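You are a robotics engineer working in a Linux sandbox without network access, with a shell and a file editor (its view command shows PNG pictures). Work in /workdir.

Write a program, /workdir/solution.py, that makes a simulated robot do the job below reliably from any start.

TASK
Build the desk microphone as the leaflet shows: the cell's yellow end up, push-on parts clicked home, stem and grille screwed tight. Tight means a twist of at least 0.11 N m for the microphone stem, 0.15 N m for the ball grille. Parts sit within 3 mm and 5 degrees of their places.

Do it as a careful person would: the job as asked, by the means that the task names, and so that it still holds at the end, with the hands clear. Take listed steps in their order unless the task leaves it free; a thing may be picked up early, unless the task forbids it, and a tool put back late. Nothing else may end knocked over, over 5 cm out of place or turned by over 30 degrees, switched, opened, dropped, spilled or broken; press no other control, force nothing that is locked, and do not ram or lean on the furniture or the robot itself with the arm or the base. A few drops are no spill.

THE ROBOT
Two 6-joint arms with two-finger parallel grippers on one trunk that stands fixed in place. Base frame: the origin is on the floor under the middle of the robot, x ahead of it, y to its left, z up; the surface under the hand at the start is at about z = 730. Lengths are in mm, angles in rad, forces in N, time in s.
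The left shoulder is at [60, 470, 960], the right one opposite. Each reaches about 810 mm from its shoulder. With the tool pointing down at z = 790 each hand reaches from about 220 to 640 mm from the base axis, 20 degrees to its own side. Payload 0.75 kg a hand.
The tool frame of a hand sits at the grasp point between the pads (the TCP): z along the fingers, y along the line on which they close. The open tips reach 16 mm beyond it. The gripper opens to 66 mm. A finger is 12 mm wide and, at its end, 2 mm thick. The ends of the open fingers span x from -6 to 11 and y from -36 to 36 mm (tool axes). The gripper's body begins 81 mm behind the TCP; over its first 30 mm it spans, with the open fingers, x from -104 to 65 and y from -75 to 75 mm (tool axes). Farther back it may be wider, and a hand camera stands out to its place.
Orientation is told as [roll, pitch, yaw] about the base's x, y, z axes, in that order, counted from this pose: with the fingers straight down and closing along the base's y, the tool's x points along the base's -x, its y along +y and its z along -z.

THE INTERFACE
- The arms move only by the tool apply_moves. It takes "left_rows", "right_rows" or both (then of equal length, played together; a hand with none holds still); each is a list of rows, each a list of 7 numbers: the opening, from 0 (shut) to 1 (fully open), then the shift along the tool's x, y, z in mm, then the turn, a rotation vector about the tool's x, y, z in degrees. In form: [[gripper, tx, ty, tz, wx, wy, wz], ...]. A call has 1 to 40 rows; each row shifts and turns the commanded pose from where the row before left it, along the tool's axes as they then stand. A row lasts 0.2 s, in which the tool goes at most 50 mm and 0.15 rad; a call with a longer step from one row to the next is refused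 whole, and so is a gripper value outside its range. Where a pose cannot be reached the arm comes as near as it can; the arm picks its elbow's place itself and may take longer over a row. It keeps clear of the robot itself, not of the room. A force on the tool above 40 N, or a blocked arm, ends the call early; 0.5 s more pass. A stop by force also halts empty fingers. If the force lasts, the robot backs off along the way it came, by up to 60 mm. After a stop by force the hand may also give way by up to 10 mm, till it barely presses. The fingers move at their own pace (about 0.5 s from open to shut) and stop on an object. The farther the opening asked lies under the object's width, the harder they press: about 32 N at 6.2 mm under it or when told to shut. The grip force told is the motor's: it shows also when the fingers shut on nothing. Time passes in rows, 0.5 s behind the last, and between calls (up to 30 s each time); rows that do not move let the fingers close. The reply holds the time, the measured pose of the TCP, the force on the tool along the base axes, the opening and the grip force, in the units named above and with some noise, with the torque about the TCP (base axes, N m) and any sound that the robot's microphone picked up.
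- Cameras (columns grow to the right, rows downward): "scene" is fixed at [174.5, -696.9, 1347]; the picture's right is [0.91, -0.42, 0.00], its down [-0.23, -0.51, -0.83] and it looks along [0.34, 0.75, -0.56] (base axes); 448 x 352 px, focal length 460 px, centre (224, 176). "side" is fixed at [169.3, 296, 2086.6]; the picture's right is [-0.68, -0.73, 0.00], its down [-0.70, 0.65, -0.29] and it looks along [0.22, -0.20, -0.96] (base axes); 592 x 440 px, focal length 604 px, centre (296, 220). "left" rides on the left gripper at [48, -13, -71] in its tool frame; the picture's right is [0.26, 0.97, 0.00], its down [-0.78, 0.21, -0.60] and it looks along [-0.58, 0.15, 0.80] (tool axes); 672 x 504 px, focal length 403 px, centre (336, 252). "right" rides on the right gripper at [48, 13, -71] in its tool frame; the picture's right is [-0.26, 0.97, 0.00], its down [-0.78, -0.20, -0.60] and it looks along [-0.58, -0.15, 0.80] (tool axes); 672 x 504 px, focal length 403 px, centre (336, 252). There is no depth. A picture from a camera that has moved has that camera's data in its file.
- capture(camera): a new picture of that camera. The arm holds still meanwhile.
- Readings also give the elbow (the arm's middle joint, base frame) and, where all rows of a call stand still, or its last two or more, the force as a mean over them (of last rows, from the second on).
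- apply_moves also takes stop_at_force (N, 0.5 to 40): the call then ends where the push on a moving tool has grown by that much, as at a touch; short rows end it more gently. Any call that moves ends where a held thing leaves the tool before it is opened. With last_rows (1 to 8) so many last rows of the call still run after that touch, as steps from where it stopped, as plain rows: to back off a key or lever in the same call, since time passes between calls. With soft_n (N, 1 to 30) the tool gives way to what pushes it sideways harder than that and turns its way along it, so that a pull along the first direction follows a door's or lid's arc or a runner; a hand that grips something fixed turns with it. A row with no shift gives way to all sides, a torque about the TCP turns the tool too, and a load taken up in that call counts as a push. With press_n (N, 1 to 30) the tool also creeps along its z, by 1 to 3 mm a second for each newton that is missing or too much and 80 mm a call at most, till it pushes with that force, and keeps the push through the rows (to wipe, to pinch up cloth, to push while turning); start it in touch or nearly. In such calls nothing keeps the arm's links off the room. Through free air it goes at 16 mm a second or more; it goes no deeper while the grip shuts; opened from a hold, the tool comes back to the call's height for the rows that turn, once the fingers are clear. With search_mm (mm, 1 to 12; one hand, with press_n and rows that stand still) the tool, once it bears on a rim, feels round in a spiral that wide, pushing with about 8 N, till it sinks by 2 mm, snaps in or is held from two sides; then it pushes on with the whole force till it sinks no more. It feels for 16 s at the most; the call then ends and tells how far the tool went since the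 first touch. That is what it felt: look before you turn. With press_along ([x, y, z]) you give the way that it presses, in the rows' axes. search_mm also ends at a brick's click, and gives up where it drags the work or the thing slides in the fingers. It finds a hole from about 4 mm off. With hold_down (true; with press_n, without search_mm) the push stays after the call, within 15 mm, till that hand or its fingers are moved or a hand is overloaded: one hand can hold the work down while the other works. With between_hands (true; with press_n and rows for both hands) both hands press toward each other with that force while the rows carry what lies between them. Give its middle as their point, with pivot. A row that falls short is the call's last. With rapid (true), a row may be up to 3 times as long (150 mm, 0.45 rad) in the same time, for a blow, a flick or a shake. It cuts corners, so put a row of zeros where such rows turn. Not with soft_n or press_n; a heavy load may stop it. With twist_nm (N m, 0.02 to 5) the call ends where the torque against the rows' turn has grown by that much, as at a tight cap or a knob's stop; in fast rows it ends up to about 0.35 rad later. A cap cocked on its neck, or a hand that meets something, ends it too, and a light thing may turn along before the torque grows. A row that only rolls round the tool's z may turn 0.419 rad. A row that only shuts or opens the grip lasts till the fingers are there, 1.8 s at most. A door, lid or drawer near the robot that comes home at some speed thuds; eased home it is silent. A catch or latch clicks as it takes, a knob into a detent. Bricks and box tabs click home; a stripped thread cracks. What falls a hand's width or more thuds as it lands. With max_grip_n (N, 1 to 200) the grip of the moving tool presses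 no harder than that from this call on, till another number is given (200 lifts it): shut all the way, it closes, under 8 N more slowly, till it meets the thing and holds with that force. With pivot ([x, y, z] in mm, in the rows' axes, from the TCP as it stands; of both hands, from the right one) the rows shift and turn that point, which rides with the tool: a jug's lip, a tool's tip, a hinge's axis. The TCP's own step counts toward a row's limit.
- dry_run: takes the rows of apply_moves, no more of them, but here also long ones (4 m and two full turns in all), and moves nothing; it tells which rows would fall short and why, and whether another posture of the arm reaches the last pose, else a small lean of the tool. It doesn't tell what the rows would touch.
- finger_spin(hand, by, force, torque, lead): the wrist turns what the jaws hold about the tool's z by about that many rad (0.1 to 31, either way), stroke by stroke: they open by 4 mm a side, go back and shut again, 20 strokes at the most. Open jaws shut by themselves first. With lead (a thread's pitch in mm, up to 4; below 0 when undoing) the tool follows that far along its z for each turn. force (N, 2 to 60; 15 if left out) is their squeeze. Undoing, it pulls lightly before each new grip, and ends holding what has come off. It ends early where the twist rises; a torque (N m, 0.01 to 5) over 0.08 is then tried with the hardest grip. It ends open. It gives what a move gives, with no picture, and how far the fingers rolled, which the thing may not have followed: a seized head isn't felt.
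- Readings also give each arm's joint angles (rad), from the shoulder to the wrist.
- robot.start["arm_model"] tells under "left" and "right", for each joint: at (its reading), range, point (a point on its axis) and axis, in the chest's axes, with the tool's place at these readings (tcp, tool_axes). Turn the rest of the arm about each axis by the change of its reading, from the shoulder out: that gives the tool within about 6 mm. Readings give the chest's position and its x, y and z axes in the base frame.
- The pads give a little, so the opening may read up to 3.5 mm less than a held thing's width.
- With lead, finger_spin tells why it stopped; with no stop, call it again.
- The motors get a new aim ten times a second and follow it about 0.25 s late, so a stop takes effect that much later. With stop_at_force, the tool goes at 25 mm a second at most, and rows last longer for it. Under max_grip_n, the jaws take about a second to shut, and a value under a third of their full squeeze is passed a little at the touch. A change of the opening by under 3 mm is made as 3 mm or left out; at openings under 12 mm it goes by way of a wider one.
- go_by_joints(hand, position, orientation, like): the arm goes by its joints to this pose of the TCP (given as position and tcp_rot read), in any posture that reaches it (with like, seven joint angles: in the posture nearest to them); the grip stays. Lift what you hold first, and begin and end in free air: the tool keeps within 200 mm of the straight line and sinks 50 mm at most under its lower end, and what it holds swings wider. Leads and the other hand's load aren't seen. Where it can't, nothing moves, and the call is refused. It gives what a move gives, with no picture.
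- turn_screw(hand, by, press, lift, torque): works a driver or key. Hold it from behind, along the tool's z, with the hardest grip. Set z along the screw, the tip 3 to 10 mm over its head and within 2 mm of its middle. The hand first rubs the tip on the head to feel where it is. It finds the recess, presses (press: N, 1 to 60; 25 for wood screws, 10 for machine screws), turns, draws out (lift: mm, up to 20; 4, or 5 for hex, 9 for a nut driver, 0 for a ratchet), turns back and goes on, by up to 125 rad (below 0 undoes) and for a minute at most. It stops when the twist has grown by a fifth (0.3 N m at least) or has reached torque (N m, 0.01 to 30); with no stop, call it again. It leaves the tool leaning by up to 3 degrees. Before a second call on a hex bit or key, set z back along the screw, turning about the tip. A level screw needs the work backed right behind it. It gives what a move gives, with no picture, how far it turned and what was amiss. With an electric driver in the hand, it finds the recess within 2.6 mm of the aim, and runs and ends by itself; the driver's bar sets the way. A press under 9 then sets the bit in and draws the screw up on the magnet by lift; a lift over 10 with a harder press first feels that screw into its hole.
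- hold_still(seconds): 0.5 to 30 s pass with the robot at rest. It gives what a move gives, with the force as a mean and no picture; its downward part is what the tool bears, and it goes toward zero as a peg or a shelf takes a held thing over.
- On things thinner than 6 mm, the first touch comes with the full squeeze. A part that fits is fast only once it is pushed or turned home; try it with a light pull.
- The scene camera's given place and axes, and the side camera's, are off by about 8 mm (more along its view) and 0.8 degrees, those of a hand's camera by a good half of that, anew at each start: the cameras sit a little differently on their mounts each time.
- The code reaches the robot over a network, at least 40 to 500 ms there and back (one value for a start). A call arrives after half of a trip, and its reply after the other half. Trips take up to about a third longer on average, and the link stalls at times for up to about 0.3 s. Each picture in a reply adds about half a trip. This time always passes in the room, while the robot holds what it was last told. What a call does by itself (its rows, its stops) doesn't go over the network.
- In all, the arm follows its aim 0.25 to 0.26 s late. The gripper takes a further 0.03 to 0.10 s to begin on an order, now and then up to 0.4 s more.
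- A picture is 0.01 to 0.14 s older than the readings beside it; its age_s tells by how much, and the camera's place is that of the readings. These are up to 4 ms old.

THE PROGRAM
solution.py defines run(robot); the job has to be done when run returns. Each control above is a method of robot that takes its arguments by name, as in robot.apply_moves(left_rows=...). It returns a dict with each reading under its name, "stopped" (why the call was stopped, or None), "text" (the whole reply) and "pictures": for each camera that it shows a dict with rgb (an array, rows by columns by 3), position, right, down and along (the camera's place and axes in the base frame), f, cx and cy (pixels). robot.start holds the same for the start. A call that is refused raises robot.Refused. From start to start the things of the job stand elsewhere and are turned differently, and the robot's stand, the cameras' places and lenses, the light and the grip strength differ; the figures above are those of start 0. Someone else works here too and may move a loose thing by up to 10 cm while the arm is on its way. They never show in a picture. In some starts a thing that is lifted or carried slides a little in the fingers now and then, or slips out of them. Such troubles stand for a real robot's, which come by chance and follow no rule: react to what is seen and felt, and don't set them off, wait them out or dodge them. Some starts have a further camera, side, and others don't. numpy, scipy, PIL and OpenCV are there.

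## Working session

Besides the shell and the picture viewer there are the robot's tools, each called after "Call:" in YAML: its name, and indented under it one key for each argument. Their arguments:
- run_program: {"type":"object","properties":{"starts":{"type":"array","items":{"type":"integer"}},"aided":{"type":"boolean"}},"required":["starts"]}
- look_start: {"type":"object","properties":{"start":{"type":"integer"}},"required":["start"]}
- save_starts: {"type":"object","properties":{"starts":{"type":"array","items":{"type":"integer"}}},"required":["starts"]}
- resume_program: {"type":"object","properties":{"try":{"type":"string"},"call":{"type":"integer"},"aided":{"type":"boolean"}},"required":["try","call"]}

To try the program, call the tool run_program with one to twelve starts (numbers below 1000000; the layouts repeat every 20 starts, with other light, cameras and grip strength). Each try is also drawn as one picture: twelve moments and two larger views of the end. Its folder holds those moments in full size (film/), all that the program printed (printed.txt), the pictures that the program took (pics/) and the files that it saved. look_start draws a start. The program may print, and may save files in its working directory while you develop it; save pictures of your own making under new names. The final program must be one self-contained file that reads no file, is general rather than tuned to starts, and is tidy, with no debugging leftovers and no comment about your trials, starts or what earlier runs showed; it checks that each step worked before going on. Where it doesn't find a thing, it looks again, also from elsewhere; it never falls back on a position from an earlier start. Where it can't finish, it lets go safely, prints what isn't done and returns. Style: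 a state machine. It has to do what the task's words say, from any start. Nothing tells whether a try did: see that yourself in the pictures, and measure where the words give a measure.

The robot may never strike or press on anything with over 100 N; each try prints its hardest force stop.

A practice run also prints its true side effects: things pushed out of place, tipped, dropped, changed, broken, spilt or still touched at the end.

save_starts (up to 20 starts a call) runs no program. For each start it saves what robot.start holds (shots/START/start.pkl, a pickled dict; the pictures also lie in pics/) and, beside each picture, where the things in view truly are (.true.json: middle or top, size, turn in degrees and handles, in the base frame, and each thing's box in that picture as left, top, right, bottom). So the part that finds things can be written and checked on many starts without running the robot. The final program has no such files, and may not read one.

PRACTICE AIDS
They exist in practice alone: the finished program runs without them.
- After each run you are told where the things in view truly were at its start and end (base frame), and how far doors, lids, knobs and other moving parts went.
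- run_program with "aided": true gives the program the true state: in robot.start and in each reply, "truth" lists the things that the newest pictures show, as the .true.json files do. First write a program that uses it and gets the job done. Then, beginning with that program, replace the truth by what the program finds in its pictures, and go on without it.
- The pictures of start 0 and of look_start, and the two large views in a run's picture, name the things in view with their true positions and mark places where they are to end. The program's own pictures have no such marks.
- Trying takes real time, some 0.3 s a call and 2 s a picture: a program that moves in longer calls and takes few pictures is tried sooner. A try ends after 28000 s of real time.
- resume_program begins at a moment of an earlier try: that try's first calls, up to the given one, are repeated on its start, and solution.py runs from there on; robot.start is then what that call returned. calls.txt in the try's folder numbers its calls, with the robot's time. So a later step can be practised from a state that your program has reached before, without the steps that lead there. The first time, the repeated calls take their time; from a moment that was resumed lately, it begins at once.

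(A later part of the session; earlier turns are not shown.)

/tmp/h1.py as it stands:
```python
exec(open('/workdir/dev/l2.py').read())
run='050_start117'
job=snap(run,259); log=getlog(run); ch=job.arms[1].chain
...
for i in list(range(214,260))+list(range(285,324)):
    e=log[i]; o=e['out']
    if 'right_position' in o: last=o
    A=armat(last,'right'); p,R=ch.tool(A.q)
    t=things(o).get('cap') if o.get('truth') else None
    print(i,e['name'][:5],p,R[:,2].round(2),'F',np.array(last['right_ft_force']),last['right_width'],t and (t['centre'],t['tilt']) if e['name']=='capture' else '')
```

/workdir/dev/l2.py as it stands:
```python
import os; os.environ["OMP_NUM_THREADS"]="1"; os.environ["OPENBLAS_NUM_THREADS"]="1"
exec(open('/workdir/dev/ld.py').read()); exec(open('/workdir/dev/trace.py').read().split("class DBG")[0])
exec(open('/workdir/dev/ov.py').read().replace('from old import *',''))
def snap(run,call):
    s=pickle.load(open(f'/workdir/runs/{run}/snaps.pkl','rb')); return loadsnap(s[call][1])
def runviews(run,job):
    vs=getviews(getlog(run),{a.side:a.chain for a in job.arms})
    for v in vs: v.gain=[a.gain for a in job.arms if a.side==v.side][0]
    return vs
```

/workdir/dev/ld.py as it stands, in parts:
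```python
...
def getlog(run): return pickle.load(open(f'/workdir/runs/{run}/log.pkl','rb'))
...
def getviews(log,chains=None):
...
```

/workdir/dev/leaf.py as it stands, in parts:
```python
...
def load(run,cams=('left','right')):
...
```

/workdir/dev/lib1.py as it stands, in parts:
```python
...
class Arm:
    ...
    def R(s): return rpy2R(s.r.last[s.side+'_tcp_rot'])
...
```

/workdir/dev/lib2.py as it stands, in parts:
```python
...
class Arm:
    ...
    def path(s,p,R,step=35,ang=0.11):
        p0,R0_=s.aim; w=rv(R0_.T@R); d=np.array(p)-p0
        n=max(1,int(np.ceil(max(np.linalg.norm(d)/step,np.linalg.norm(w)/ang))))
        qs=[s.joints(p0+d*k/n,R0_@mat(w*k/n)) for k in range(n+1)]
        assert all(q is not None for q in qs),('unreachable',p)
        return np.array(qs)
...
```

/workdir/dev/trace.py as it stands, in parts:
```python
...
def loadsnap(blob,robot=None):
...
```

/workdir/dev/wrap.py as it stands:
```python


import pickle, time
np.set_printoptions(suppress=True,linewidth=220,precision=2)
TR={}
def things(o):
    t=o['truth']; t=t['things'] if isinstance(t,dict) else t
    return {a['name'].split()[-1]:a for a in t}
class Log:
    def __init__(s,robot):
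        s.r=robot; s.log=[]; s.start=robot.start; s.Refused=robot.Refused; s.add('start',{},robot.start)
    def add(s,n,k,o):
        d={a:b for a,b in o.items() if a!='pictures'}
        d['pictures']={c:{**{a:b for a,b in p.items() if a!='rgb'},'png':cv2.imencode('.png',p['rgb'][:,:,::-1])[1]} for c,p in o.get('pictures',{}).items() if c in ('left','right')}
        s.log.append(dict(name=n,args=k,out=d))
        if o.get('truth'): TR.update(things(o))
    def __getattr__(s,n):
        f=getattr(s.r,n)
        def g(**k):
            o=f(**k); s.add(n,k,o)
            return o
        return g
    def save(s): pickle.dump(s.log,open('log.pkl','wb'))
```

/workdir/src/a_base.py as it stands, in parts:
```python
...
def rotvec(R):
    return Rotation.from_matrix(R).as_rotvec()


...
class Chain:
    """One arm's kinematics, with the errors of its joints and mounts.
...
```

```bash
cd /workdir; cat src/k_job.py
```

```text
# ----------------------------------------------------------- state machine

# Poses of the left TCP (x, y, z, and roll, pitch, yaw in degrees); the right hand mirrors them.
CALIBRATION_POSES = ((380, 320, 1060, -25, -50, -15), (280, 270, 880, -25, -30, -20), (400, 80, 880, -5, -35, -55),
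                     (400, 60, 1040, -35, 5, -25), (360, 220, 960, 40, 0, -75), (270, 220, 870, 20, -30, -45),
                     (270, 180, 980, 15, -50, -55), (400, 50, 1040, -10, -50, 20))
SURVEY_POSES = ((310, 60, 1030, 0, 20, 0), (350, 230, 1060, 0, 20, -80), (320, 180, 1050, 0, 20, -20),
                (320, 390, 1040, 0, 20, -10), (300, 500, 1030, 0, 20, -20))
POSE_CHANGES = ((0, 0, 0, 0, 0, 0), (10, 35, 15, -5, 0, -5), (-35, 0, 5, 0, 0, 20), (-30, 30, -10, 5, -5, -15))
SEARCH_ORDER = ("barrel", "grille", "stem", "ring", "cap", "cell", "capsule", "knob")
TWIST_READING = {"stem": 0.24, "grille": 0.29}          # N m: the twist asked for, the wrist's friction and a margin
FIRM_PUSH, GRIPPED_PUSH, LEADING_PUSH = 30, 14, 4
MOST_TROUBLES = 9


class Job:
    """Each state is a method that returns the next state, or None when there is no more to do."""

    def __init__(self, robot):
        self.link = Link(robot)
        self.arms = [Arm(self.link, side) for side in ("left", "right")]
        self.world = self.hands = self.arm = self.name = self.place = None
        self.views, self.done, self.kinds = [], [], ()
        self.troubles, self.visits = Counter(), Counter()
        self.turned, self.tight, self.clicks_due = 0.0, False, 0

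    def run(self, state):
        while state:
            try:
                self.visits[state.__name__, self.name] += 1
                if self.visits[state.__name__, self.name] > 2 * MOST_TROUBLES:
                    return self.give_up(f"the {self.name} takes too many tries")
                state = state()
            except Exception as trouble:        # also a computation that fails on a poor picture
                self.troubles[len(self.done)] += 1
                if self.troubles[len(self.done)] > MOST_TROUBLES:
                    return self.give_up(trouble)
                state = self.recover if self.world else self.calibrate

    def use(self, arm):
        """Gives the work to one arm, and takes the other out of its way."""
        self.hands.park(self.world.partner(arm))
        self.arm = arm
        return arm

    def calibrate(self):
        """Looks at the leaflet and the mat from set postures, high over everything."""
        for arm in self.arms:
            arm.set_opening(FULL_OPENING)
            arm.sweep([left_or_mirrored(arm, *PARK)])
        views = {"leaflet": [], "mat": []}
        for arm in self.arms:
            for subject, poses in (("leaflet", CALIBRATION_POSES), ("mat", SURVEY_POSES)):
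                for pose in poses:
                    arm.sweep([left_or_mirrored(arm, *pose)])
                    views[subject].append(arm.look())
            arm.sweep([left_or_mirrored(arm, *PARK)])
        chains, leaflet = calibrate(views["leaflet"])
        self.views, everything = views["mat"], views["mat"] + views["leaflet"]
        for arm in self.arms:
            own = [view for view in everything if view.side == arm.side]
            arm.chain, arm.gain = chains[arm.side], white_balance(own)
            for view in own:
                view.gain = arm.gain
                view.place(arm.chain)
        self.world = World(self.arms, Board(everything, leaflet))
        self.hands = Hands(self.world)
        return self.identify

    def survey(self):
        """Looks over the whole mat again, each time from other places."""
        change = POSE_CHANGES[sum(self.troubles.values()) % len(POSE_CHANGES)]
        self.views = []
        for arm in self.arms:
            self.use(arm).set_opening(FULL_OPENING)
            for pose in SURVEY_POSES:
                q = left_or_mirrored(arm, *np.add(pose, change))
                if within_limits(q, 0.05) and self.world.space(arm).clearance(q) > 25:
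                    self.hands.travel(arm, q)
                    self.views.append(arm.look())
        return self.identify

    def identify(self):
        """Finds the base and all loose parts in the newest views of the mat."""
        world, views, before = self.world, self.views, dict(self.world.things)
        self.views = []
        self.hands.find_base(views)
        if before and norm(world.things["base"].middle - before["base"].middle) > 20:
            world.berth = None
        for name in SEARCH_ORDER:
            if name not in world.fitted:
                known = before.get(name)
                rigour = 1.5 if known else 1 if self.troubles[len(self.done)] < 3 else 0.7
                thing = search(name, views, world.board, world.besides(), known, rigour=rigour) or known
                if thing:
                    world.things[name] = thing
        missing = [name for name in PARTS if name not in world.things]
        if missing and sum(self.troubles.values()) < 2:
            raise Trouble(f"the {missing[0]} was not found")
        return self.choose

    def choose(self):
        """Decides what comes next: clearing the base's way, drawing it up, or the next part."""
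        world = self.world
        if "stem" in world.fitted:
            world.berth = world.stud
        elif world.berth is None:
            world.choose_berth()
        if norm((world.berth - world.stud)[:2]) > 22:
            self.name, self.kinds = world.blocker(), ("stand", "lay")
            return self.fetch if self.name else self.drag
        if len(self.done) == len(PARTS):
            return self.finish
        self.name, self.kinds = list(PARTS)[len(self.done)], ("seat", "stand", "lay")
        if self.name not in world.things:
            raise Trouble(f"the {self.name} was not found")
        return self.check if self.name in world.fitted else self.fetch

    def drag(self):
        """Draws the base to its berth by the stud."""
        world, hands, base = self.world, self.hands, self.world.things["base"]
        lane = np.linspace(world.stud, at_height(world.berth, world.stud[2]), 3) + 4 * UP
        grasp = world.reach(lane, vec(3, 0, FINGER_END), 30, self.arms, without=world.fitted)
        arm = self.use(grasp.arm)
        arm.set_opening(FULL_OPENING)
        hands.find_assembly(hands.inspect(arm, world.stud, grasp.R), "base")
        start, goal = world.stud + 4 * UP, at_height(world.berth, world.stud[2] + 4)
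        arm.use_tip(grasp.tip)
        arm.set_opening(grasp.opening)
        hands.come_down(arm, start, grasp.R, 35, 1.5)
        hands.shut_on(arm, "stud", 9, 10)
        way = unit(goal - start)
        for _ in range(25):
            here = arm.pose.p
            if (goal - here) @ way < 4:
                break
            error = start + way * min((here - start) @ way + 30, norm(goal - start)) - here
            arm.glide(arm.goal.p + error * (1, 1, 0.5) * min(1, 30 / norm(error)), pace=6)
        world.shift_assembly(arm.pose.p - start)
        hands.let_go(arm, world.stud[2] + 20)
        arm.set_opening(FULL_OPENING)
        views = hands.inspect(arm, base.middle, grasp.R, EMPTY_SIGHT + vec(-15, 0, 50))
        turn_to_match(world.assembly, views, world.stud)
        hands.find_assembly(views, "base")
        return self.choose

    def fetch(self):
        """Looks at the part from close by and picks it up."""
        world, hands, name = self.world, self.hands, self.name
        guess = world.things[name]
        grasp = world.plan(guess, self.kinds)
        if grasp is None:
            del world.things[name]
            raise Trouble(f"there is no way to take the {name}")
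        world.tried.append(grasp)
        arm = self.use(grasp.arm)
        arm.set_opening(FULL_OPENING)
        views, rigour = hands.inspect(arm, guess.middle, grasp.R), 0.55 if self.troubles[len(self.done)] else 1
        thing = search(name, views, world.board, world.besides(name), guess, 70, rigour)
        if thing is None:
            del world.things[name]
            raise Trouble(f"the {name} is not where it was seen")
        world.things[name], axis = thing, thing.pose.R[:, 2]
        if norm(thing.middle - guess.middle) > 10 or axis @ guess.pose.R[:, 2] < 0.97:
            return self.choose
        grip = (grasp.point - guess.pose.p) @ guess.pose.R[:, 2]
        yaw = bearing(axis) - bearing(guess.pose.R[:, 2]) if abs(axis[2]) < 0.5 else 0
        hands.take(arm, thing, grasp._replace(point=thing.point(grip), R=rot_z(yaw) @ grasp.R))
        held = Thing(name, relative(arm.chain.tool(arm.q), world.things.pop(name).pose))
        point, axis = held.point(grip), held.pose.R[:, 2]
        held.move(point, np.r_[-point[1] * EY, rotvec(swing(axis, unit(axis * (1, 0, 1))))])
        arm.held, world.tried = held, []
        hands.watch_held(arm, [arm.look()], 1.2)
        arm.glide(arm.goal.p + 40 * UP)
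        return self.carry

    def carry(self):
        """Decides where the held part goes."""
        arm = self.arm
        if not arm.holds():
            raise Trouble(f"the {self.name} has left the hand")
        pads = vec(3, 0, FINGER_END - PARTS[self.name].bite)
        arm.use_tip(arm.held.point((pads - arm.held.pose.p) @ arm.held.pose.R[:, 2]))
        self.place = self.world.destination(arm, arm.held, arm.tip, self.kinds)
        if self.place.kind is None:
            raise Trouble(f"there is no place for the {self.name}")
        return self.offer if self.place.kind == "seat" else self.set_down

    def set_down(self):
        """Stands or lays the held part on a free spot, to be taken from there in a better way."""
        world, hands, arm, (_, kind, point, R) = self.world, self.hands, self.arm, self.place
        wanted = R @ arm.held.pose.R[:, 2]
        world.used.append((self.name, point))
        hands.travel(arm, arm.joints(point + 40 * UP, R))
        with contextlib.suppress(Trouble):
            hands.watch_held(arm, [arm.look()], 0.4)
        R = swing(R @ arm.held.pose.R[:, 2], wanted) @ R
        depth = -np.min((skin_of([arm.held], 400)[0] - arm.tip) @ R[2])
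        point = at_height(point, BOARD_Z + depth)
        hands.hover(arm, point + 37 * UP, R)
        arm.lower(point + 7 * UP, 4.0)
        arm.push(point - 8 * UP, 4)
        thing = Thing(self.name, placed(arm.chain.tool(arm.q), arm.held.pose))
        resting = UP if kind == "stand" else unit(at_height(wanted, 0))
        thing.move(thing.middle, np.r_[0, 0, 0, rotvec(swing(thing.pose.R[:, 2], resting))])
        world.things[self.name] = thing
        hands.let_go(arm, prism_corners(thing)[:, 2].max())
        return self.choose

    def offer(self):
        """Leads the held part onto its place, and pushes it as far home as the grip allows."""
        world, hands, arm, name, part = self.world, self.hands, self.arm, self.name, PARTS[self.name]
        sight = vec(8, 32, max(arm.held.pose.p[2], FINGER_END) + 45)
        views = hands.inspect(arm, world.seat(name, part.meets).p, self.place.R, sight)
        hands.watch_held(arm, views, 0.4)
        hands.find_assembly(views, part.carrier)
        mouth, axis = world.seat(name, part.meets).p, world.things[part.carrier].pose.R[:, 2]
        R, grip = swing(self.place.R @ arm.held.pose.R[:, 2], axis) @ self.place.R, arm.tip
        arm.use_tip(arm.held.pose.p)
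        hands.hover(arm, mouth + 26 * UP, R)
        arm.lower(mouth + 2 * axis)
        self.turned, self.tight, clicks = 0.0, False, self.link.clicks
        if arm.push(world.seat(name, part.rests).p, LEADING_PUSH, axis, wiggles=4) > 0.4 * (part.meets - part.rests):
            arm.relax()
            arm.glide(at_height(arm.goal.p, mouth[2] + 25))
            if self.visits["offer", name] % 3 == 0:
                raise Trouble(f"the {name} does not go onto its place")
            return self.carry
        if part.fixing == "click" and self.link.clicks == clicks or name == "ring":
            most = FIRM_PUSH if name == "barrel" else LEADING_PUSH if name == "ring" else GRIPPED_PUSH
            arm.push(world.seat(name, part.home - 4).p, most, axis)
        self.clicks_due = max(self.clicks_due, clicks) + (part.fixing == "click")
        arm.use_tip(grip)
        arm.held = None
        world.mount(name)
        if name == "stem":
            return self.screw
        hands.let_go(arm, world.things[name].point(SHAPES[name].height)[2] + part.rests - part.home)
        return self.screw if part.fixing == "screw" else self.check

    def press(self):
        """Clicks the part, and what is under it, home with the finger ends: on its top, or on its shoulder."""
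        world, hands, arm, name = self.world, self.hands, self.arm, self.name
        shoulder = {"barrel": 61, "ring": 11}.get(name)
        point = world.things[name].point(shoulder or SHAPES[name].height)
        grasp = world.reach([point], vec(3, 0, FINGER_END), 40 if shoulder else 0, [arm])
        arm.use_tip(grasp.tip)
        arm.set_opening(grasp.opening)
        hands.come_down(arm, point + 4 * UP, grasp.R, 55 if shoulder else 24)
        arm.set_opening(0)
        clicks = self.link.clicks
        arm.push(point - 7 * UP, FIRM_PUSH)
        if self.link.clicks == clicks and self.visits["press", name] > 1:
            self.clicks_due = clicks
        hands.let_go(arm, world.things[name].point(SHAPES[name].height)[2])
        return self.check

    def screw(self):
        """Screws the part tight.  The other hand keeps the barrel from turning with the grille."""
        world, hands, name, part = self.world, self.hands, self.name, PARTS[self.name]
        thing, arm = world.things[name], self.arm
        holder = world.partner(world.builder) if part.carrier == "barrel" else None
        if holder:
            hands.hold_barrel(self.use(holder))
        if holder or arm.opening > 0:
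            arm = self.arm = world.builder if holder else self.use(world.builder)
            grasp = world.reach([thing.point(part.grips[0])], vec(0.5, 0, FINGER_END - part.bite),
                                2 * thing.shape.radius + FINGER_ROOM, [arm], [0])
            arm.set_opening(FULL_OPENING)
            views = hands.inspect(arm, thing.point(part.grips[0]), grasp.R)
            align([thing], views, np.eye(3, 6) * 4, world.besides(name))
            hands.take(arm, thing, grasp._replace(point=thing.point(part.grips[0])))
        for angle in hands.turn_tight(arm, thing, self.turned, TWIST_READING[name]):
            self.turned += angle
        self.tight = True
        arm.set_opening(arm.width + FINGER_ROOM)
        hands.let_go(arm, thing.point(thing.shape.height)[2])
        if holder:
            hands.leave_barrel(holder)
        return self.check

    def straighten(self):
        """Takes the leaning barrel by its top, its ring or its grille, and swings it upright about its foot."""
        world, hands, arm = self.world, self.hands, self.use(self.arm)
        thing = world.things[{"cell": "barrel", "capsule": "ring"}.get(self.name, self.name)]
        part, foot = PARTS[thing.name], world.things["barrel"].point(2)
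        grasp = world.reach([thing.point(part.grips[0])], vec(3, 0, FINGER_END - part.bite),
                            2 * thing.shape.radius + FINGER_ROOM, [arm])
        hands.take(arm, thing, grasp)
        (p, R), closing = arm.pose, grasp.R[:, 1]
        upright = swing(unit(grasp.point + closing * ((p - grasp.point) @ closing) - foot), UP)
        arm.goal = Pose(arm.goal.p, upright @ R)
        for _ in range(4):
            arm.advance(foot + upright @ (p - foot) - UP)
        hands.let_go(arm, world.things[self.name].point(SHAPES[self.name].height)[2])
        return self.check

    def check(self):
        """Looks whether the part is at its place, and sends it back to be pressed or screwed if need be."""
        world, hands, name, part = self.world, self.hands, self.name, PARTS[self.name]
        top = world.things[name].point(SHAPES[name].height)
        arm = self.use(self.arm)
        grasp = world.reach([top + 40 * UP], vec(3, 0, FINGER_END), FULL_OPENING, [arm])
        arm.set_opening(FULL_OPENING)
        views = hands.inspect(arm, top - 12 * UP, grasp.R)
        hands.find_assembly(views, name if name in ("stem", "barrel") else part.carrier)
        thing = Thing(name, world.things[name].pose)
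        match = align([thing], views, np.diag([1.0, 1.0, 4.0, 0, 0, 0])[:3], world.besides(name))
        offset = thing.pose.p - world.things[name].pose.p
        if merit(match) < 0.7 * LEAST_MERIT[name] or norm(offset[:2]) > 3:
            world.unmount(name)
            self.clicks_due -= part.fixing == "click"
            raise Trouble(f"the {name} is not at its place")
        if part.fixing == "screw" and not self.tight:
            return self.screw
        if name == "grille":
            hands.find_lean()
        if world.lean > (0.9 if name == "grille" else 3) and self.visits["straighten", name] < 6:
            return self.straighten
        if part.fixing != "screw" and offset[2] > 2.5 or self.link.clicks < self.clicks_due and name != "stem":
            return self.press
        self.done.append(name)
        return self.choose

    def recover(self):
        """Frees both hands; a part that is still held is put down, and then all is looked at anew."""
        for arm in self.arms:
            if not arm.holds():
                arm.held = None
                arm.set_opening(arm.width + FINGER_ROOM)
            arm.relax()
            if self.world.space(arm).clearance(arm.q) < 20:
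                level = arm.pose.R[2, 2] > -0.25 and not arm.held
                arm.glide(arm.goal.p + (-65 * arm.goal.R[:, 2] if level else 60 * UP))
        if self.arm and self.arm.held:
            self.kinds = ("stand", "lay")
            return self.carry
        return self.survey

    def finish(self):
        for arm in self.arms:
            self.hands.park(arm)
        print("The microphone is built.")

    def give_up(self, reason):
        """Puts down what is held, takes the hands away and tells what is left to do."""
            if self.arm and self.arm.holds():
                self.kinds = ("stand", "lay")
                self.carry()
                self.set_down()
        for arm in self.arms:
                if arm.holds():
                    arm.lower(at_height(arm.pose.p, TABLE_Z))
                arm.relax()
                arm.held = None
                arm.set_opening(FULL_OPENING)
                arm.glide(arm.goal.p + 60 * UP)
                if self.hands:
                    self.hands.park(arm)
        print(f"Stopped because {reason}. Not done: {', '.join(name for name in PARTS if name not in self.done)}.")


def run(robot):
    job = Job(robot)
    job.run(job.calibrate)
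```

```bash
cd /workdir; sed -i 's/^for i in list/last=log[213]["out"] if "right_position" in log[213]["out"] else log[212]["out"]\nfor i in list/' /tmp/h1.py; python /tmp/h1.py 2>&1 | tail -90
```

```text
214 captu [ 245.1 -147.4  849.4] [ 0.  0. -1.] F [-1.9 -4.6  0.4] 66.0 ([281.0, -166.0, 748.0], 0)
215 apply [ 245.1 -146.9  849.5] [ 0.  0. -1.] F [-1.8 -2.6 -0.1] 38.0 
216 apply [ 286.9 -161.4  793.9] [ 0.  0. -1.] F [-0.3  1.2  2.1] 38.0 
217 apply [ 285.8 -163.   783.2] [ 0. -0. -1.] F [0.8 0.9 1.5] 38.0 
218 apply [ 285.5 -163.5  776.5] [-0. -0. -1.] F [-0.5 -0.3  2.1] 38.0 
219 apply [ 286.1 -161.6  769.7] [ 0.  0. -1.] F [-0.3  0.3  1.3] 38.0 
220 apply [ 286.3 -161.2  766.2] [ 0.  0. -1.] F [0.4 0.7 2.7] 38.0 
221 apply [ 284.9 -162.9  762.8] [-0. -0. -1.] F [-0.8 -0.1  2.6] 38.0 
222 apply [ 284.9 -163.6  760. ] [-0. -0. -1.] F [-0.9 -1.   2.4] 38.0 
223 apply [ 285.8 -163.8  758.5] [-0. -0. -1.] F [-0.8 -0.7  1.7] 38.0 
224 apply [ 286.1 -162.7  758.4] [ 0.  0. -1.] F [-0.8  0.5 -0.5] 38.0 
225 apply [ 286.8 -162.5  758.1] [ 0.  0. -1.] F [1.5 2.7 0.1] 20.5 
226 captu [ 286.8 -162.5  758.1] [ 0.  0. -1.] F [1.5 2.7 0.1] 20.5 ([281.0, -164.0, 748.0], 1)
227 apply [ 287.  -162.2  800.2] [ 0.  0. -1.] F [-0.2 -1.  -3.5] 20.5 
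228 apply [326.6  17.1 833.9] [ 0. -0. -1.] F [-3.1 -9.2  0.5] 20.5 
229 captu [326.6  17.1 833.9] [ 0. -0. -1.] F [-3.1 -9.2  0.5] 20.5 ([327.0, 14.0, 824.0], 1)
230 apply [282.5 -28.5 836.1] [ 0. -0. -1.] F [ 3.7  7.1 -1.1] 20.5 
231 captu [282.5 -28.5 836.1] [ 0. -0. -1.] F [ 3.7  7.1 -1.1] 20.5 ([283.0, -31.0, 826.0], 0)
232 apply [308.4  -6.1 810.3] [-0. -0. -1.] F [-4.7 -7.3  0.5] 20.5 
233 apply [308.8  -5.2 803. ] [-0. -0. -1.] F [-0.8 -1.7  0.7] 20.5 
234 apply [306.1  -5.2 796.3] [-0. -0. -1.] F [-2.6 -5.1  2.1] 20.5 
235 apply [307.1  -2.2 791.4] [-0. -0. -1.] F [-3.7 -7.2  1.4] 20.5 
236 apply [307.4  -1.9 790.8] [-0.  0. -1.] F [-3.8 -7.7  4.1] 20.5 
237 apply [308.1  -0.6 790.8] [ 0.  0. -1.] F [-2.4 -3.5  4.6] 20.5 
238 apply [308.3  -0.1 790.7] [ 0.  0. -1.] F [-3.2 -5.8  7.2] 20.5 
239 apply [308.3   0.2 790.7] [ 0.  0. -1.] F [-3.2 -6.   8.5] 20.5 
240 apply [308.4   0.3 790.7] [ 0.  0. -1.] F [ 0.1 -0.6  9.6] 20.5 
241 apply [308.2  -0.  790.7] [-0.  0. -1.] F [-1.6 -3.5  6.7] 20.5 
242 apply [308.   -0.3 790.7] [-0.  0. -1.] F [ 0.9 -0.1  6.7] 20.5 
243 apply [307.6  -0.7 790.7] [-0. -0. -1.] F [-0.9 -1.8  9.2] 20.5 
244 apply [304.6  -0.8 789.1] [-0. -0. -1.] F [ 0.4 -0.3  8.7] 20.5 
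245 apply [304.3  -0.6 789. ] [-0. -0. -1.] F [-0.1 -1.   9.8] 20.5 
246 apply [302.5   1.2 786.8] [-0. -0. -1.] F [1.2 4.3 9.3] 20.1 
247 apply [302.5   1.4 786.6] [-0. -0. -1.] F [-3.3 -4.1 11.8] 20.1 
248 apply [297.9   2.2 783.8] [-0. -0. -1.] F [-3.6 -1.5  8.4] 20.1 
249 apply [297.9   2.3 783.7] [-0. -0. -1.] F [-3.8 -1.9 10. ] 20.1 
250 apply [298.8   3.7 783.6] [-0. -0. -1.] F [-2.7 -1.5 10.7] 20.1 
251 apply [298.9   3.5 783.6] [ 0. -0. -1.] F [-4.1 -1.5 12.8] 20.1 
252 apply [299.3   3.5 783.6] [ 0. -0. -1.] F [-1.8  1.8 10.4] 20.1 
253 apply [299.5   3.2 783.5] [ 0. -0. -1.] F [-5.9 -1.2 10.2] 20.1 
254 apply [299.9   3.2 783.5] [ 0. -0. -1.] F [-3.   4.4 10.3] 20.1 
255 apply [299.8   3.  783.5] [ 0. -0. -1.] F [-4.2  4.1  9.6] 20.1 
256 apply [299.7   1.9 783.6] [ 0. -0. -1.] F [-3.4  4.7 12. ] 20.5 
257 apply [300.    1.8 783.7] [ 0. -0. -1.] F [-4.   4.2  9.4] 20.5 
258 apply [300.9   2.2 783.9] [ 0.1 -0.  -1. ] F [0.8 0.5 1. ] 20.5 
259 apply [300.    1.4 809.2] [ 0.1 -0.  -1. ] F [-0.7 -0.1 -2.9] 20.5 
285 captu [300.    1.4 809.2] [ 0.1 -0.  -1. ] F [-0.7 -0.1 -2.9] 20.5 ([372.0, -109.0, 748.0], 0)
286 apply [332.7 -91.6 852.1] [-0. -0. -1.] F [-3.2 -3.9  0.3] 38.0 
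287 apply [ 376.5 -106.1  793.6] [ 0. -0. -1.] F [-3.8 -3.9  1.5] 38.0 
288 apply [ 376.7 -104.3  785.3] [ 0.  0. -1.] F [0.9 0.2 1.7] 38.0 
289 apply [ 376.2 -105.2  776.6] [ 0.  0. -1.] F [-0.9  0.1  1.6] 38.0 
290 apply [ 375.8 -106.1  771.6] [-0. -0. -1.] F [ 0.4 -1.   2.5] 38.0 
291 apply [ 375.2 -106.6  764.9] [-0. -0. -1.] F [-2.2 -2.8  1.8] 38.0 
292 apply [ 375.9 -106.6  761.7] [-0. -0. -1.] F [-2.2 -3.   0.9] 38.0 
293 apply [ 375.7 -106.8  759.1] [-0. -0. -1.] F [-3.5 -3.9  2.2] 38.0 
294 apply [ 377.3 -104.6  759.1] [ 0.  0. -1.] F [ 0.3  0.9 -1.9] 38.0 
295 apply [ 377.7 -104.1  759.3] [ 0.  0. -1.] F [ 3.   2.9 -2.3] 38.0 
296 apply [ 375.9 -104.9  759.5] [-0.  0. -1.] F [-1.2 -1.5 -1.1] 38.0 
297 apply [ 376.8 -105.4  759.7] [-0. -0. -1.] F [-1.8 -2.5  0.1] 20.5 
298 captu [ 376.8 -105.4  759.7] [-0. -0. -1.] F [-1.8 -2.5  0.1] 20.5 ([371.0, -108.0, 748.0], 1)
299 apply [ 377.1 -104.6  801. ] [ 0.  0. -1.] F [ 0.2  0.4 -3. ] 20.5 
300 apply [326.5  21.  831. ] [-0.  0. -1.] F [-4.2 -8.9  0.5] 20.5 
301 captu [326.5  21.  831. ] [-0.  0. -1.] F [-4.2 -8.9  0.5] 20.5 ([328.0, 18.0, 820.0], 1)
302 apply [284.5 -25.5 831.5] [-0.  0. -1.] F [ 3.9  7.  -2.4] 20.5 
303 captu [284.5 -25.5 831.5] [-0.  0. -1.] F [ 3.9  7.  -2.4] 20.5 ([285.0, -28.0, 821.0], 1)
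304 apply [307.4  -3.4 810.4] [-0.  0. -1.] F [-3.7 -6.5  1. ] 20.5 
305 apply [308.   -2.5 803.9] [-0.  0. -1.] F [1.8 1.2 0.8] 20.5 
306 apply [307.9  -2.2 799.2] [-0.  0. -1.] F [0.3 1.4 3.5] 20.5 
307 apply [307.6  -2.9 794.9] [-0.  0. -1.] F [-1.1 -1.3  1.5] 20.5 
308 apply [306.5  -3.9 791.8] [-0.  0. -1.] F [-3.  -7.9  4.4] 20.5 
309 apply [307.6  -2.  792. ] [-0.  0. -1.] F [-3.2 -5.7  5.3] 20.5 
310 apply [307.6  -1.5 791.6] [-0.  0. -1.] F [-3.7 -7.9  8.3] 20.5 
311 apply [308.4  -0.3 791.6] [-0.  0. -1.] F [-1.5 -4.9 12. ] 20.5 
312 apply [308.7   0.3 791.7] [-0.  0. -1.] F [-3.3 -6.3 13.6] 20.5 
313 apply [308.7   0.5 791.8] [-0.  0. -1.] F [-2.4 -3.6  9.4] 20.5 
314 apply [308.6   0.4 791.8] [-0.  0. -1.] F [-0.5 -0.6  9.6] 20.5 
315 apply [308.4   0.2 791.7] [-0.  0. -1.] F [1.2 0.  8.7] 20.5 
316 apply [307.7  -0.4 791.5] [-0.  0. -1.] F [ 1.2  1.2 12.8] 20.5 
317 apply [307.7  -0.3 791.6] [-0.  0. -1.] F [ 1.2  1.1 11.3] 20.5 
318 apply [307.5  -0.5 791.5] [-0.  0. -1.] F [ 2.2  3.7 11.2] 20.5 
319 apply [307.4  -0.5 791.5] [-0.  0. -1.] F [ 1.9  4.5 10.4] 20.5 
320 apply [306.3  -1.2 791.6] [-0.  0. -1.] F [ 2.4  3.1 13.3] 20.5 
321 apply [306.4  -1.  791.5] [-0.  0. -1.] F [ 2.   3.3 11.4] 20.5 
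322 apply [306.5  -1.  791.5] [-0.  0. -1.] F [ 1.9  2.4 11. ] 20.5 
323 apply [306.4  -1.1 791.5] [-0.  0. -1.] F [-1.6 -1.8  9.5] 20.5 
```

```bash
cd /workdir; cat dev/ld.py dev/ov.py dev/trace.py dev/mk.sh; ls runs | sed 's/_.*//' | uniq -c | tail -25; ls runs/050_start117 runs/049_start117
```

```text
import sys,glob,pickle,os,time
for f in sorted(glob.glob('/workdir/src/*.py')): exec(compile(open(f).read(),f,'exec'))
np.set_printoptions(suppress=True,linewidth=220,precision=2)
def things(o):
    t=o['truth']; t=t['things'] if isinstance(t,dict) else t
    return {a['name'].split()[-1]:a for a in t}
def getlog(run): return pickle.load(open(f'/workdir/runs/{run}/log.pkl','rb'))
class Fake: pass
def armat(o,side):
    l=Fake(); l.readings=o; return Arm(l,side)
def tile(ims,cols,out='/workdir/v/a.png'):
    h=max(i.shape[0] for i in ims); w=max(i.shape[1] for i in ims)
    ims=[cv2.copyMakeBorder(i,0,h-i.shape[0],0,w-i.shape[1],0) for i in ims]
    while len(ims)%cols: ims.append(ims[0]*0)
    cv2.imwrite(out,np.vstack([np.hstack(ims[r:r+cols]) for r in range(0,len(ims),cols)]))
def getviews(log,chains=None):
    out=[]; TR={}
    for i,e in enumerate(log):
        if 'left_position' in e['out']: last=e['out']
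        if e['out'].get('truth'): TR={**TR,**things(e['out'])}
        if e['name']=='capture':
            for c,p in e['out']['pictures'].items():
                p=dict(p); p['rgb']=cv2.imdecode(p['png'],1)[:,:,::-1]
                A=armat(last,c); A.link.call=lambda *a,**k:{'pictures':{c:p}}
                if chains: A.chain=chains[c]
                v=A.look(); v.i=i; v.truth=TR; v.seen=things(e['out']) if e['out'].get('truth') else {}; out.append(v)
    return out
def static_truth(s):
    import json
    T={}
    for f in glob.glob(f'/workdir/shots/{s%20}/pics/*.true.json'):
        for t in json.load(open(f))['things']: T[t['name'].split()[-1]]=t
    return T
from old import *
def tpose(t,name):
    c=np.array(t['centre'],float); h=dict(capsule=26.6,cell=50).get(name,SHAPES[name].height)
    if name=='base': return Pose(at_height(c,740),rot_z(np.radians(t['yaw']+90)))
    if t['tilt']>60: R=rot_z(np.radians(t['yaw']))@rot_y(np.pi/2)
    else: R=np.eye(3)
    return Pose(c-R[:,2]*h/2,R)
def overlay(v,things,others=(),size=220,out=440,rot=True,centre=None):
    c=v.project(things[0].middle if centre is None else centre); k=out/size
    M=np.array([[k,0,out/2-k*c[0]],[0,k,out/2-k*c[1]]])
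    im=cv2.warpAffine(v.rgb[:,:,::-1],M,(out,out),flags=cv2.INTER_CUBIC); im=(255*(im/255.)**0.7).astype(np.uint8)
    for p in v.project(edges_in_sight(things,v,others)[0]):
        q=M@np.r_[p,1]; cv2.circle(im,tuple((q*16).round().astype(int).tolist()),14,(0,0,255),-1,cv2.LINE_AA,4)
    return np.ascontiguousarray(im[::-1,::-1]) if rot else im
def label(im,t): cv2.putText(im,t,(3,14),0,0.5,(0,255,255)); return im


import pickle, time, traceback, io, os
np.set_printoptions(suppress=True,linewidth=220,precision=1)
_G=globals()
class _P(pickle.Pickler):
    def persistent_id(s,o):
        if isinstance(o,type) and _G.get(o.__name__) is o: return ('g',o.__name__)
        if isinstance(o,Shape): return ('s',[k for k,v in SHAPES.items() if v is o][0])
        if type(o).__name__=='Log': return ('r',)
class _U(pickle.Unpickler):
    def persistent_load(s,i): return _G[i[1]] if i[0]=='g' else SHAPES[i[1]] if i[0]=='s' else s.robot
def loadsnap(blob,robot=None):
    u=_U(io.BytesIO(blob)); u.robot=robot; World.tried=[]; World.used=[]; return u.load()
class DBG: f=None; r=None; job=None; snaps={}; depth=0
def dbg(*a):
    if DBG.f: print(f'{DBG.r.n():4d}','  '*DBG.depth+' '.join(str(x) for x in a),file=DBG.f,flush=True)
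def _tr(n):
    t=TR.get(n); return '' if not t else f"true {np.array(t['centre'])} tilt {t.get('tilt')} yaw {t.get('yaw')}"
def _th(t): return 'None' if t is None else f"{t.name} {t.middle} ax {np.array2string(t.pose.R[:,2],precision=3)}"
def _wrap(owner,name,show,before=None):
    f=owner[name] if isinstance(owner,dict) else getattr(owner,name)
    @functools.wraps(f)
    def g(*a,**k):
        t=time.process_time(); b=before(*a,**k) if before else None
        o=f(*a,**k); s=show(o,b,*a,**k); t=time.process_time()-t
        if s: dbg(s,f'({t:.1f}s)' if t>2 else '')
        return o
    if isinstance(owner,dict): owner[name]=g
    else: setattr(owner,name,g)
def _state(name):
    f=getattr(Job,name)
    @functools.wraps(f)
    def g(job):
        if not job.views:
            rd=job.link.readings; job.link.readings={k:v for k,v in rd.items() if k not in('pictures','truth')}
            b=io.BytesIO(); _P(b).dump(job); job.link.readings=rd; DBG.snaps.setdefault(DBG.r.n(),(name,b.getvalue()))
        DBG.depth=0; dbg('==',name,job.name or '',f"t={job.link.readings['clock']:.0f}"); DBG.depth=1
        if STOP and STOP(name,job): return None
        try:
            if name=='carry' and job.name in DROPS and job.arm.holds() and (job.name not in('stem','barrel') or job.visits['carry',job.name]>=DROPS.get('nth',1)):
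                up=DROPS.pop(job.name); a=job.arm
                if up>0:
                    for ang in (DROPS.get('tilt',0),-DROPS.get('tilt',0),0):
                        R=a.goal.R@rot_y(np.radians(ang)); q=a.chain.joints(a.goal.p+UP*up-R@a.tip,R)
                        if within_limits(q,0.05) and np.abs(q-a.q).max()<1.8 and job.world.space(a).clearance(q)>12:
                            job.hands.hover(a,a.goal.p+UP*up,R); break
                dbg('DROP',job.name,up); a.set_opening(a.width+7); a.set_opening(0); raise Trouble('dropped on purpose')
            return f(job)
        except Trouble as e:
            dbg('!! TROUBLE',e,'@',' < '.join(f'{x.name}' for x in traceback.extract_tb(e.__traceback__)[::-1] if x.name!='g')); raise
        except Exception: dbg(traceback.format_exc()); raise
    setattr(Job,name,g)
STOP=None; RESUME=None; DROPS={}
def _F(a): return f"F{a.reading('ft_force')} w{a.width}"
def _mm(m): return f'e{m.edges:.2f} c{m.colour:.2f} n{m.count} m{merit(m):.2f}'
def install():
    for n in 'calibrate survey identify choose drag fetch carry set_down offer press screw straighten check recover finish'.split():
        if hasattr(Job,n): _state(n)
    _wrap(Arm,'lower',lambda o,b,a,p,*r,**k:f'lower {a.side[0]} to {p} miss {a.pose.p-p} n{DBG.r.n()-b} trim {a.trim*1e3} {_F(a)}',lambda *a,**k:DBG.r.n())
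    _wrap(Arm,'push',lambda o,b,a,p,m,*r,**k:f'push {a.side[0]} {m}N miss {a.pose.p-p} n{DBG.r.n()-b} clicks {a.link.clicks} {_F(a)}',lambda *a,**k:DBG.r.n())
    _wrap(Arm,'roll',lambda o,b,a,an,*r,**k:f"roll {an:.2f} Tz {a.reading('wrist_torque')[2]:.2f} lag {a.chain.sign*(a.aim-a.q)[5]*1e3:.0f} at {a.pose.p} {_F(a)} clicks {a.link.clicks}")
    _wrap(Hands,'shut_on',lambda o,b,h,a,n,*r,**k:f"shut {a.side[0]} {n} at {a.pose.p} {_F(a)} grip {a.reading('grasp_force')}")
    _wrap(_G,'search',lambda o,b,n,*r,**k:f'search {_th(o) if o else n+" NONE"} {_mm(DBG.ms.get(id(o))) if o else max([merit(m) for m in DBG.ms.values()],default=0)} {_tr(n)}',lambda *a,**k:(setattr(DBG,'quiet',1),setattr(DBG,'ms',{})))
    def al(o,b,things,views,fr,*r,**k):
        DBG.ms[id(things[0])]=o; DBG.keep.append(things[0]); DBG.keep=DBG.keep[-30:]
        if any(x.name=='search' for x in traceback.extract_stack(limit=8)): return
        t=things[0]; hand=not views[0].tool.p.any(); d=''
        if hand and t.name in TR and DBG.job.arm: d=f"true {(np.array(TR[t.name]['centre'])-DBG.job.arm.chain.tool(views[-1].q).p)@DBG.job.arm.chain.tool(views[-1].q).R}"
        return f"align{'(hand)' if hand else ''} x{len(things)} {_th(t)} moved {t.middle-b} {_mm(o)} {d if hand else _tr(t.name)}"
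    DBG.ms={}; DBG.keep=[]
    _wrap(_G,'align',al,lambda things,*a,**k:things[0].middle)
    _wrap(World,'choose_berth',lambda o,b,w:f'berth {w.berth} from {w.stud}')
    def pl(o,b,w,t,kinds=None):
        if w is DBG.job.world: return f'plan {t.name} '+(f'{o.arm.side} cost {o.cost:.1f} lean {np.degrees(np.arccos(min(1,-o.R[2,2]))):.0f} open {o.opening:.0f} q {np.array2string(o.arm.chain.joints(o.point-o.R@o.tip,o.R),precision=2)}' if o else 'NONE')
    _wrap(World,'plan',pl)
    _wrap(World,'destination',lambda o,b,w,a,h,t,k,*r:None if r else f'dest {o.kind} {o.point} cost {o.cost:.1f} slant {slant(h):.0f}')
    _wrap(Space,'route',lambda o,b,*a:f'route {len(o)} stops' if len(o)>3 else None)
    _wrap(Link,'call',lambda o,b,l,c,**k:(f"{c} STOPPED {o['stopped']}" if o.get('stopped') else f"heard {o['heard']}" if o.get('heard') and o['heard']!='snap' else f"SHORT {o['text'][:200]}" if 'short' in o.get('text','') else None))
def run(robot):
    r=Log(robot); DBG.r=r; DBG.f=open('dbg.txt','w'); DBG.snaps={}; r.base=0; r.n=lambda: len(r.log)-1+r.base
    install()
    try:
        if RESUME:
            snaps=pickle.load(open(f'/workdir/runs/{RESUME[0]}/snaps.pkl','rb')); name,blob=snaps[RESUME[1]]; r.base=RESUME[1]
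            DBG.snaps={k:v for k,v in snaps.items() if k<=RESUME[1]}
            job=DBG.job=loadsnap(blob,r); job.run(getattr(job,RESUME[2] if len(RESUME)>2 else name))
        else:
            job=DBG.job=Job(r); job.run(job.calibrate)
        if TR:
            for cam in ('left','scene'): r.capture(camera=cam)
            DBG.depth=0
            for n in ['base',*PARTS]: dbg('END',n,_tr(n))
    except Exception:
        dbg(traceback.format_exc()); raise
    finally:
        r.save(); pickle.dump(DBG.snaps,open('snaps.pkl','wb'))
#!/bin/bash
# usage: mk.sh [extra python line ...]
cd /workdir; cat src/*.py dev/wrap.py dev/trace.py > solution.py
for l in "$@"; do echo "$l" >> solution.py; done
python -m pyflakes solution.py 2>/dev/null | head; python -c "import ast;ast.parse(open('solution.py').read())"
      2 025
      1 026
      1 027
      3 028
      1 029
      1 030
      1 031
      1 032
      1 033
      6 034
      1 035
      7 037
      7 038
      7 039
      1 040
      4 041
      4 042
      4 043
      7 044
      1 045
      3 046
      1 047
      7 048
      7 049
      2 050
runs/049_start117:
calls.txt
film
film.png
pics
printed.txt
solution.py

runs/050_start117:
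calls.txt
dbg.txt
film
film.png
log.pkl
pics
printed.txt
snaps.pkl
solution.py
```

```bash
cd /workdir; for d in runs/*; do if [ -f $d/snaps.pkl ]; then echo -n "$(basename $d) "; fi; done; du -sh runs; df -h /workdir | tail -1
```

```text
028_start0 028_start11 028_start6 029_start11 030_start11 031_start11 032_start11 033_start11 034_start0 034_start12 034_start19 034_start3 034_start6 034_start8 035_start6 037_start12 037_start19 037_start21 037_start22 037_start24 037_start25 037_start27 038_start10 038_start11 038_start13 038_start14 038_start15 038_start16 038_start9 039_start17 039_start18 039_start20 039_start23 039_start28 039_start39 039_start41 041_start43 041_start46 041_start52 041_start59 042_start44 042_start47 042_start48 042_start79 043_start48 043_start63 043_start74 043_start79 045_start105 046_start105 046_start62 046_start66 047_start62 050_start117 050_start119 9.1G	runs
/dev/vda        252G   12G   70G  15% /
```

```bash
cd /workdir; cat > /tmp/h2.py <<'E'
exec(open('/workdir/dev/l2.py').read())
runs=[os.path.basename(os.path.dirname(f)) for f in sorted(glob.glob('/workdir/runs/0[345]*/snaps.pkl'))]
import pickle
out={}
for run in runs:
    s=pickle.load(open(f'/workdir/runs/{run}/snaps.pkl','rb'))
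    try: log=getlog(run)
    except Exception as e: continue
    if sum(e['name']=='capture' for e in log[:70])<26: continue
    k=[k for k in sorted(s) if k>30]
    if not k: continue
    try: job=loadsnap(s[k[0]][1])
    except Exception as e: print(run,e); continue
    vs=getviews(log[:k[0]+1])[:26]
    out[run]=dict(views=[(v.side,v.q,v.width,cv2.imencode('.png',v.rgb)[1],v.focal,v.centre) for v in vs],chains={a.side:(a.chain.camera.p,a.chain.camera.R) for a in job.arms})
    print(run,[ (a.chain.camera.p-Chain(a.side).camera.p)@Chain(a.side).camera.R for a in job.arms],[np.degrees(rotvec(Chain(a.side).camera.R.T@a.chain.camera.R)) for a in job.arms],vs[0].focal,vs[-1].focal,vs[0].width,flush=True)
pickle.dump(out,open('/tmp/calviews.pkl','wb'))
E
python /tmp/h2.py 2>&1 | sed 's/array//g'
```

```text
034_start0 [([-0.6, -1.3,  5.7]), ([ 0.7,  0.9, -1.9])] [([-0.1, -0. ,  0. ]), ([-0.2,  0.4,  0.3])] 402.8 402.8 65.9
034_start12 [([-0.3, -4.6,  3.5]), ([ 1.1,  3.2, -5.9])] [([-0.2,  0.3,  0.3]), ([0.6, 0.1, 0.1])] 402.8 402.8 66.0
034_start19 [([-2.2,  0.9,  6.5]), ([ 1.8,  4.5, -2.4])] [([ 0. , -0.3, -0.2]), ([0.5, 0.2, 0.1])] 402.8 402.8 66.0
034_start3 [([ 3.4, -3.5,  2. ]), ([-0.8,  1.2, -3.8])] [([-0.2,  0.1, -0. ]), ([0.4, 0.1, 0. ])] 402.8 402.8 66.0
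034_start6 [([-6.3, -1.7, -4.1]), ([ 1.2, -2. , -2.4])] [([-0.2,  0.3,  0.3]), ([0.4, 0.1, 0.1])] 402.8 402.8 66.0
034_start8 [([-2.2, -3. , -3.5]), ([-2.5, -0.5, -3.3])] [([ 0.4, -0. ,  0.1]), ([-0.4, -0.1, -0. ])] 402.8 402.8 65.9
037_start12 [([-0.6, -3.7,  3.8]), ([ 1.5,  3. , -6. ])] [([-0.2,  0.3,  0.3]), ([0.6, 0.1, 0. ])] 402.8 402.8 66.0
037_start19 [([-2.3,  0.8,  6.5]), ([ 1.7,  4.2, -2.4])] [([ 0. , -0.3, -0.2]), ([0.4, 0.2, 0.1])] 402.8 402.8 66.0
037_start21 [([-4.4,  1.7,  9. ]), ([0.3, 3.1, 3.9])] [([ 0.1, -0.3, -0.3]), ([0.2, 0. , 0. ])] 402.8 402.8 66.0
037_start22 [([1.5, 7.6, 6.6]), ([ 2.2,  2.8, -2. ])] [([ 0.5, -0.3, -0.2]), ([ 0.2, -0.1, -0.1])] 402.8 402.8 65.9
037_start24 [([0.7, 1.9, 0.9]), ([ 1.9,  2.7, -1.2])] [([ 0.2, -0.3, -0.3]), ([ 0.3,  0. , -0.1])] 402.8 402.8 66.1
037_start25 [([-0.5,  1. , -7. ]), ([ 0.5, -3.1,  3. ])] [([-0.1, -0.4, -0.3]), ([-0. ,  0.3,  0.2])] 402.8 402.8 66.0
037_start27 [([ 3.1, -1.1, -2.1]), ([0.9, 1.2, 5. ])] [([-0. , -0.2, -0.2]), ([-0.4,  0. ,  0. ])] 402.8 402.8 66.0
038_start10 [([-4.1,  1.1,  1.9]), ([-0.7,  2.6, -0.3])] [([0.1, 0. , 0. ]), ([-0.6,  0.2,  0.1])] 402.8 402.8 66.0
038_start11 [([ 1.8, -3.5,  8.7]), ([-2.5, -0.2,  6.9])] [([0.3, 0.1, 0. ]), ([0.6, 0.1, 0.1])] 402.8 402.8 66.1
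038_start13 [([ 1.7,  1.8, -4.8]), ([1.9, 1.1, 4.4])] [([0.5, 0.2, 0.1]), ([-0.2,  0.1, -0. ])] 402.8 402.8 66.1
038_start14 [([-1.2, -5.4,  3.4]), ([0.2, 1.6, 1.6])] [([0.1, 0.2, 0.1]), ([-0.2,  0.3,  0.2])] 402.8 402.8 65.9
038_start15 [([ 2.6, -0.8,  1. ]), ([ 5.6,  5.2, -0.8])] [([-0.3, -0.1, -0.1]), ([0.6, 0.3, 0.2])] 402.8 402.8 65.9
038_start16 [([-3.1,  1.6, -3. ]), ([-2.4, -1.1,  5.4])] [([0.4, 0.1, 0.2]), ([-0.4, -0.3, -0.2])] 402.8 402.8 65.9
038_start9 [([ 0.2, -0.2, -1.7]), ([2.7, 2.9, 2.2])] [([-0.5,  0. ,  0.1]), ([0.3, 0.3, 0.2])] 402.8 402.8 66.0
039_start17 [([ 4.4, -1.6, -2.4]), ([3.4, 3.3, 3.2])] [([0.3, 0.1, 0.1]), ([-0.4, -0.1, -0.1])] 402.8 402.8 66.1
039_start18 [([ 0.7,  3. , -0.7]), ([-1. , -0.2,  8. ])] [([-0. ,  0.1,  0.1]), ([ 0.3, -0. ,  0. ])] 402.8 402.8 66.0
039_start20 [([-1.4,  3.2, -0.4]), ([1.6, 0.3, 8.5])] [([-0.3, -0.1, -0. ]), ([-0.2, -0. , -0. ])] 402.8 402.8 66.0
039_start23 [([ 2. ,  0.6, -7.4]), ([1.1, 0.1, 3. ])] [([0.1, 0.3, 0.2]), ([-0.2,  0. , -0. ])] 402.8 402.8 66.0
039_start28 [([-1.8,  0.1, -4.1]), ([6.2, 7.7, 0.6])] [([0.2, 0.5, 0.4]), ([-0.1,  0.3,  0.1])] 402.8 402.8 66.0
039_start39 [([-0.3,  3.1,  7.3]), ([-9.2,  3.2,  1.2])] [([ 0.6, -0. , -0. ]), ([-0.2,  0.2,  0.3])] 402.8 402.8 65.9
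039_start41 [([-4.3, -4.2, -2.6]), ([  4.3,  -2.4, -12.5])] [([0.3, 0.3, 0.1]), ([ 0.1, -0.1, -0.1])] 402.8 402.8 65.9
041_start43 [([ 3.7, -0.7,  9.6]), ([ 0.3, -1.5, -7.7])] [([ 0.2, -0.3, -0.3]), ([ 0.4, -0.3, -0.2])] 402.8 402.8 66.0
041_start46 [([-1.9,  3.5,  6.7]), ([-0.5, -1.9,  9.8])] [([-0. ,  0.1,  0.1]), ([0.2, 0.4, 0.4])] 402.8 402.8 66.1
041_start52 [([0.3, 0.2, 1.6]), ([-1.5, -0.5,  1.2])] [([-0.3, -0.4, -0.3]), ([ 0.1, -0. , -0. ])] 402.8 402.8 66.0
041_start59 [([-3.4, -0.8, -0. ]), ([ 1.5, -3.4,  3. ])] [([-0. ,  0.1,  0.1]), ([0.4, 0.1, 0.1])] 402.8 402.8 66.0
042_start44 [([-7.7, -2. , -8.2]), ([ 1.5, -5.7,  0.5])] [([ 0. , -0.2, -0. ]), ([-0.5,  0.2,  0.1])] 402.8 402.8 66.1
042_start47 [([ 1.9, -0.7, -2.7]), ([ 1. ,  3.7, -0.4])] [([0.1, 0.3, 0.1]), ([-0.2,  0.2,  0.1])] 402.8 402.8 66.0
042_start48 [([ 2. , -0.5,  3.2]), ([-3. ,  0.4,  1.9])] [([-0.1,  0. ,  0. ]), ([0.2, 0.2, 0.2])] 402.8 402.8 66.0
042_start79 [([ 2.5,  3.4, 12.2]), ([-0.1,  6.5, -5.1])] [([ 0.3, -0.5, -0.4]), ([-0.1, -0.2, -0.1])] 402.8 402.8 66.1
043_start48 [([ 1.7, -0.8,  3. ]), ([-2.7,  0.7,  1.9])] [([-0.1,  0. ,  0. ]), ([0.3, 0.2, 0.2])] 402.8 402.8 66.0
043_start63 [([ -4.2,  -0. , -13.4]), ([-1. ,  5. ,  1.8])] [([-0.3, -0.1, -0. ]), ([0.1, 0.2, 0.1])] 402.8 402.8 66.0
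043_start74 [([-0.4, -3.8, -0.5]), ([-1.5,  0. ,  5. ])] [([0.4, 0. , 0. ]), ([-0.5,  0.2,  0.1])] 402.8 402.8 66.0
043_start79 [([ 2.4,  3.4, 12.1]), ([ 0.1,  6.5, -5.3])] [([ 0.3, -0.5, -0.4]), ([-0.1, -0.2, -0.1])] 402.8 402.8 66.1
045_start105 [([2.1, 1.7, 0.9]), ([-6.4, -0.6,  5.6])] [([0.4, 0.4, 0.2]), ([0.1, 0.4, 0.4])] 402.8 402.8 66.0
046_start105 [([2.6, 1.5, 1. ]), ([-6.8, -0.8,  5.7])] [([0.4, 0.4, 0.2]), ([0. , 0.4, 0.4])] 402.8 402.8 66.0
046_start62 [([ 0.7, -4.3, -2.3]), ([-3.9, -1.9,  2.2])] [([-0.4, -0.2, -0.1]), ([-0.2, -0.4, -0.3])] 402.8 402.8 66.0
046_start66 [([-1.2,  0.4, -1.5]), ([ 3.3, -2.2, -5.6])] [([-0.4,  0.1,  0.1]), ([0.4, 0.6, 0.5])] 402.8 402.8 65.9
050_start117 [([-1.4, -4.2, -3.1]), ([  1.5,   2.8, -16.4])] [([ 0. , -0.1, -0. ]), ([0.6, 0.3, 0.2])] 402.8 402.8 66.0
050_start119 [([ 3.6, -5. ,  7.7]), ([ 1.8, -1.2, -2.8])] [([0.1, 0.2, 0.1]), ([0. , 0.3, 0.2])] 402.8 402.8 66.0
```

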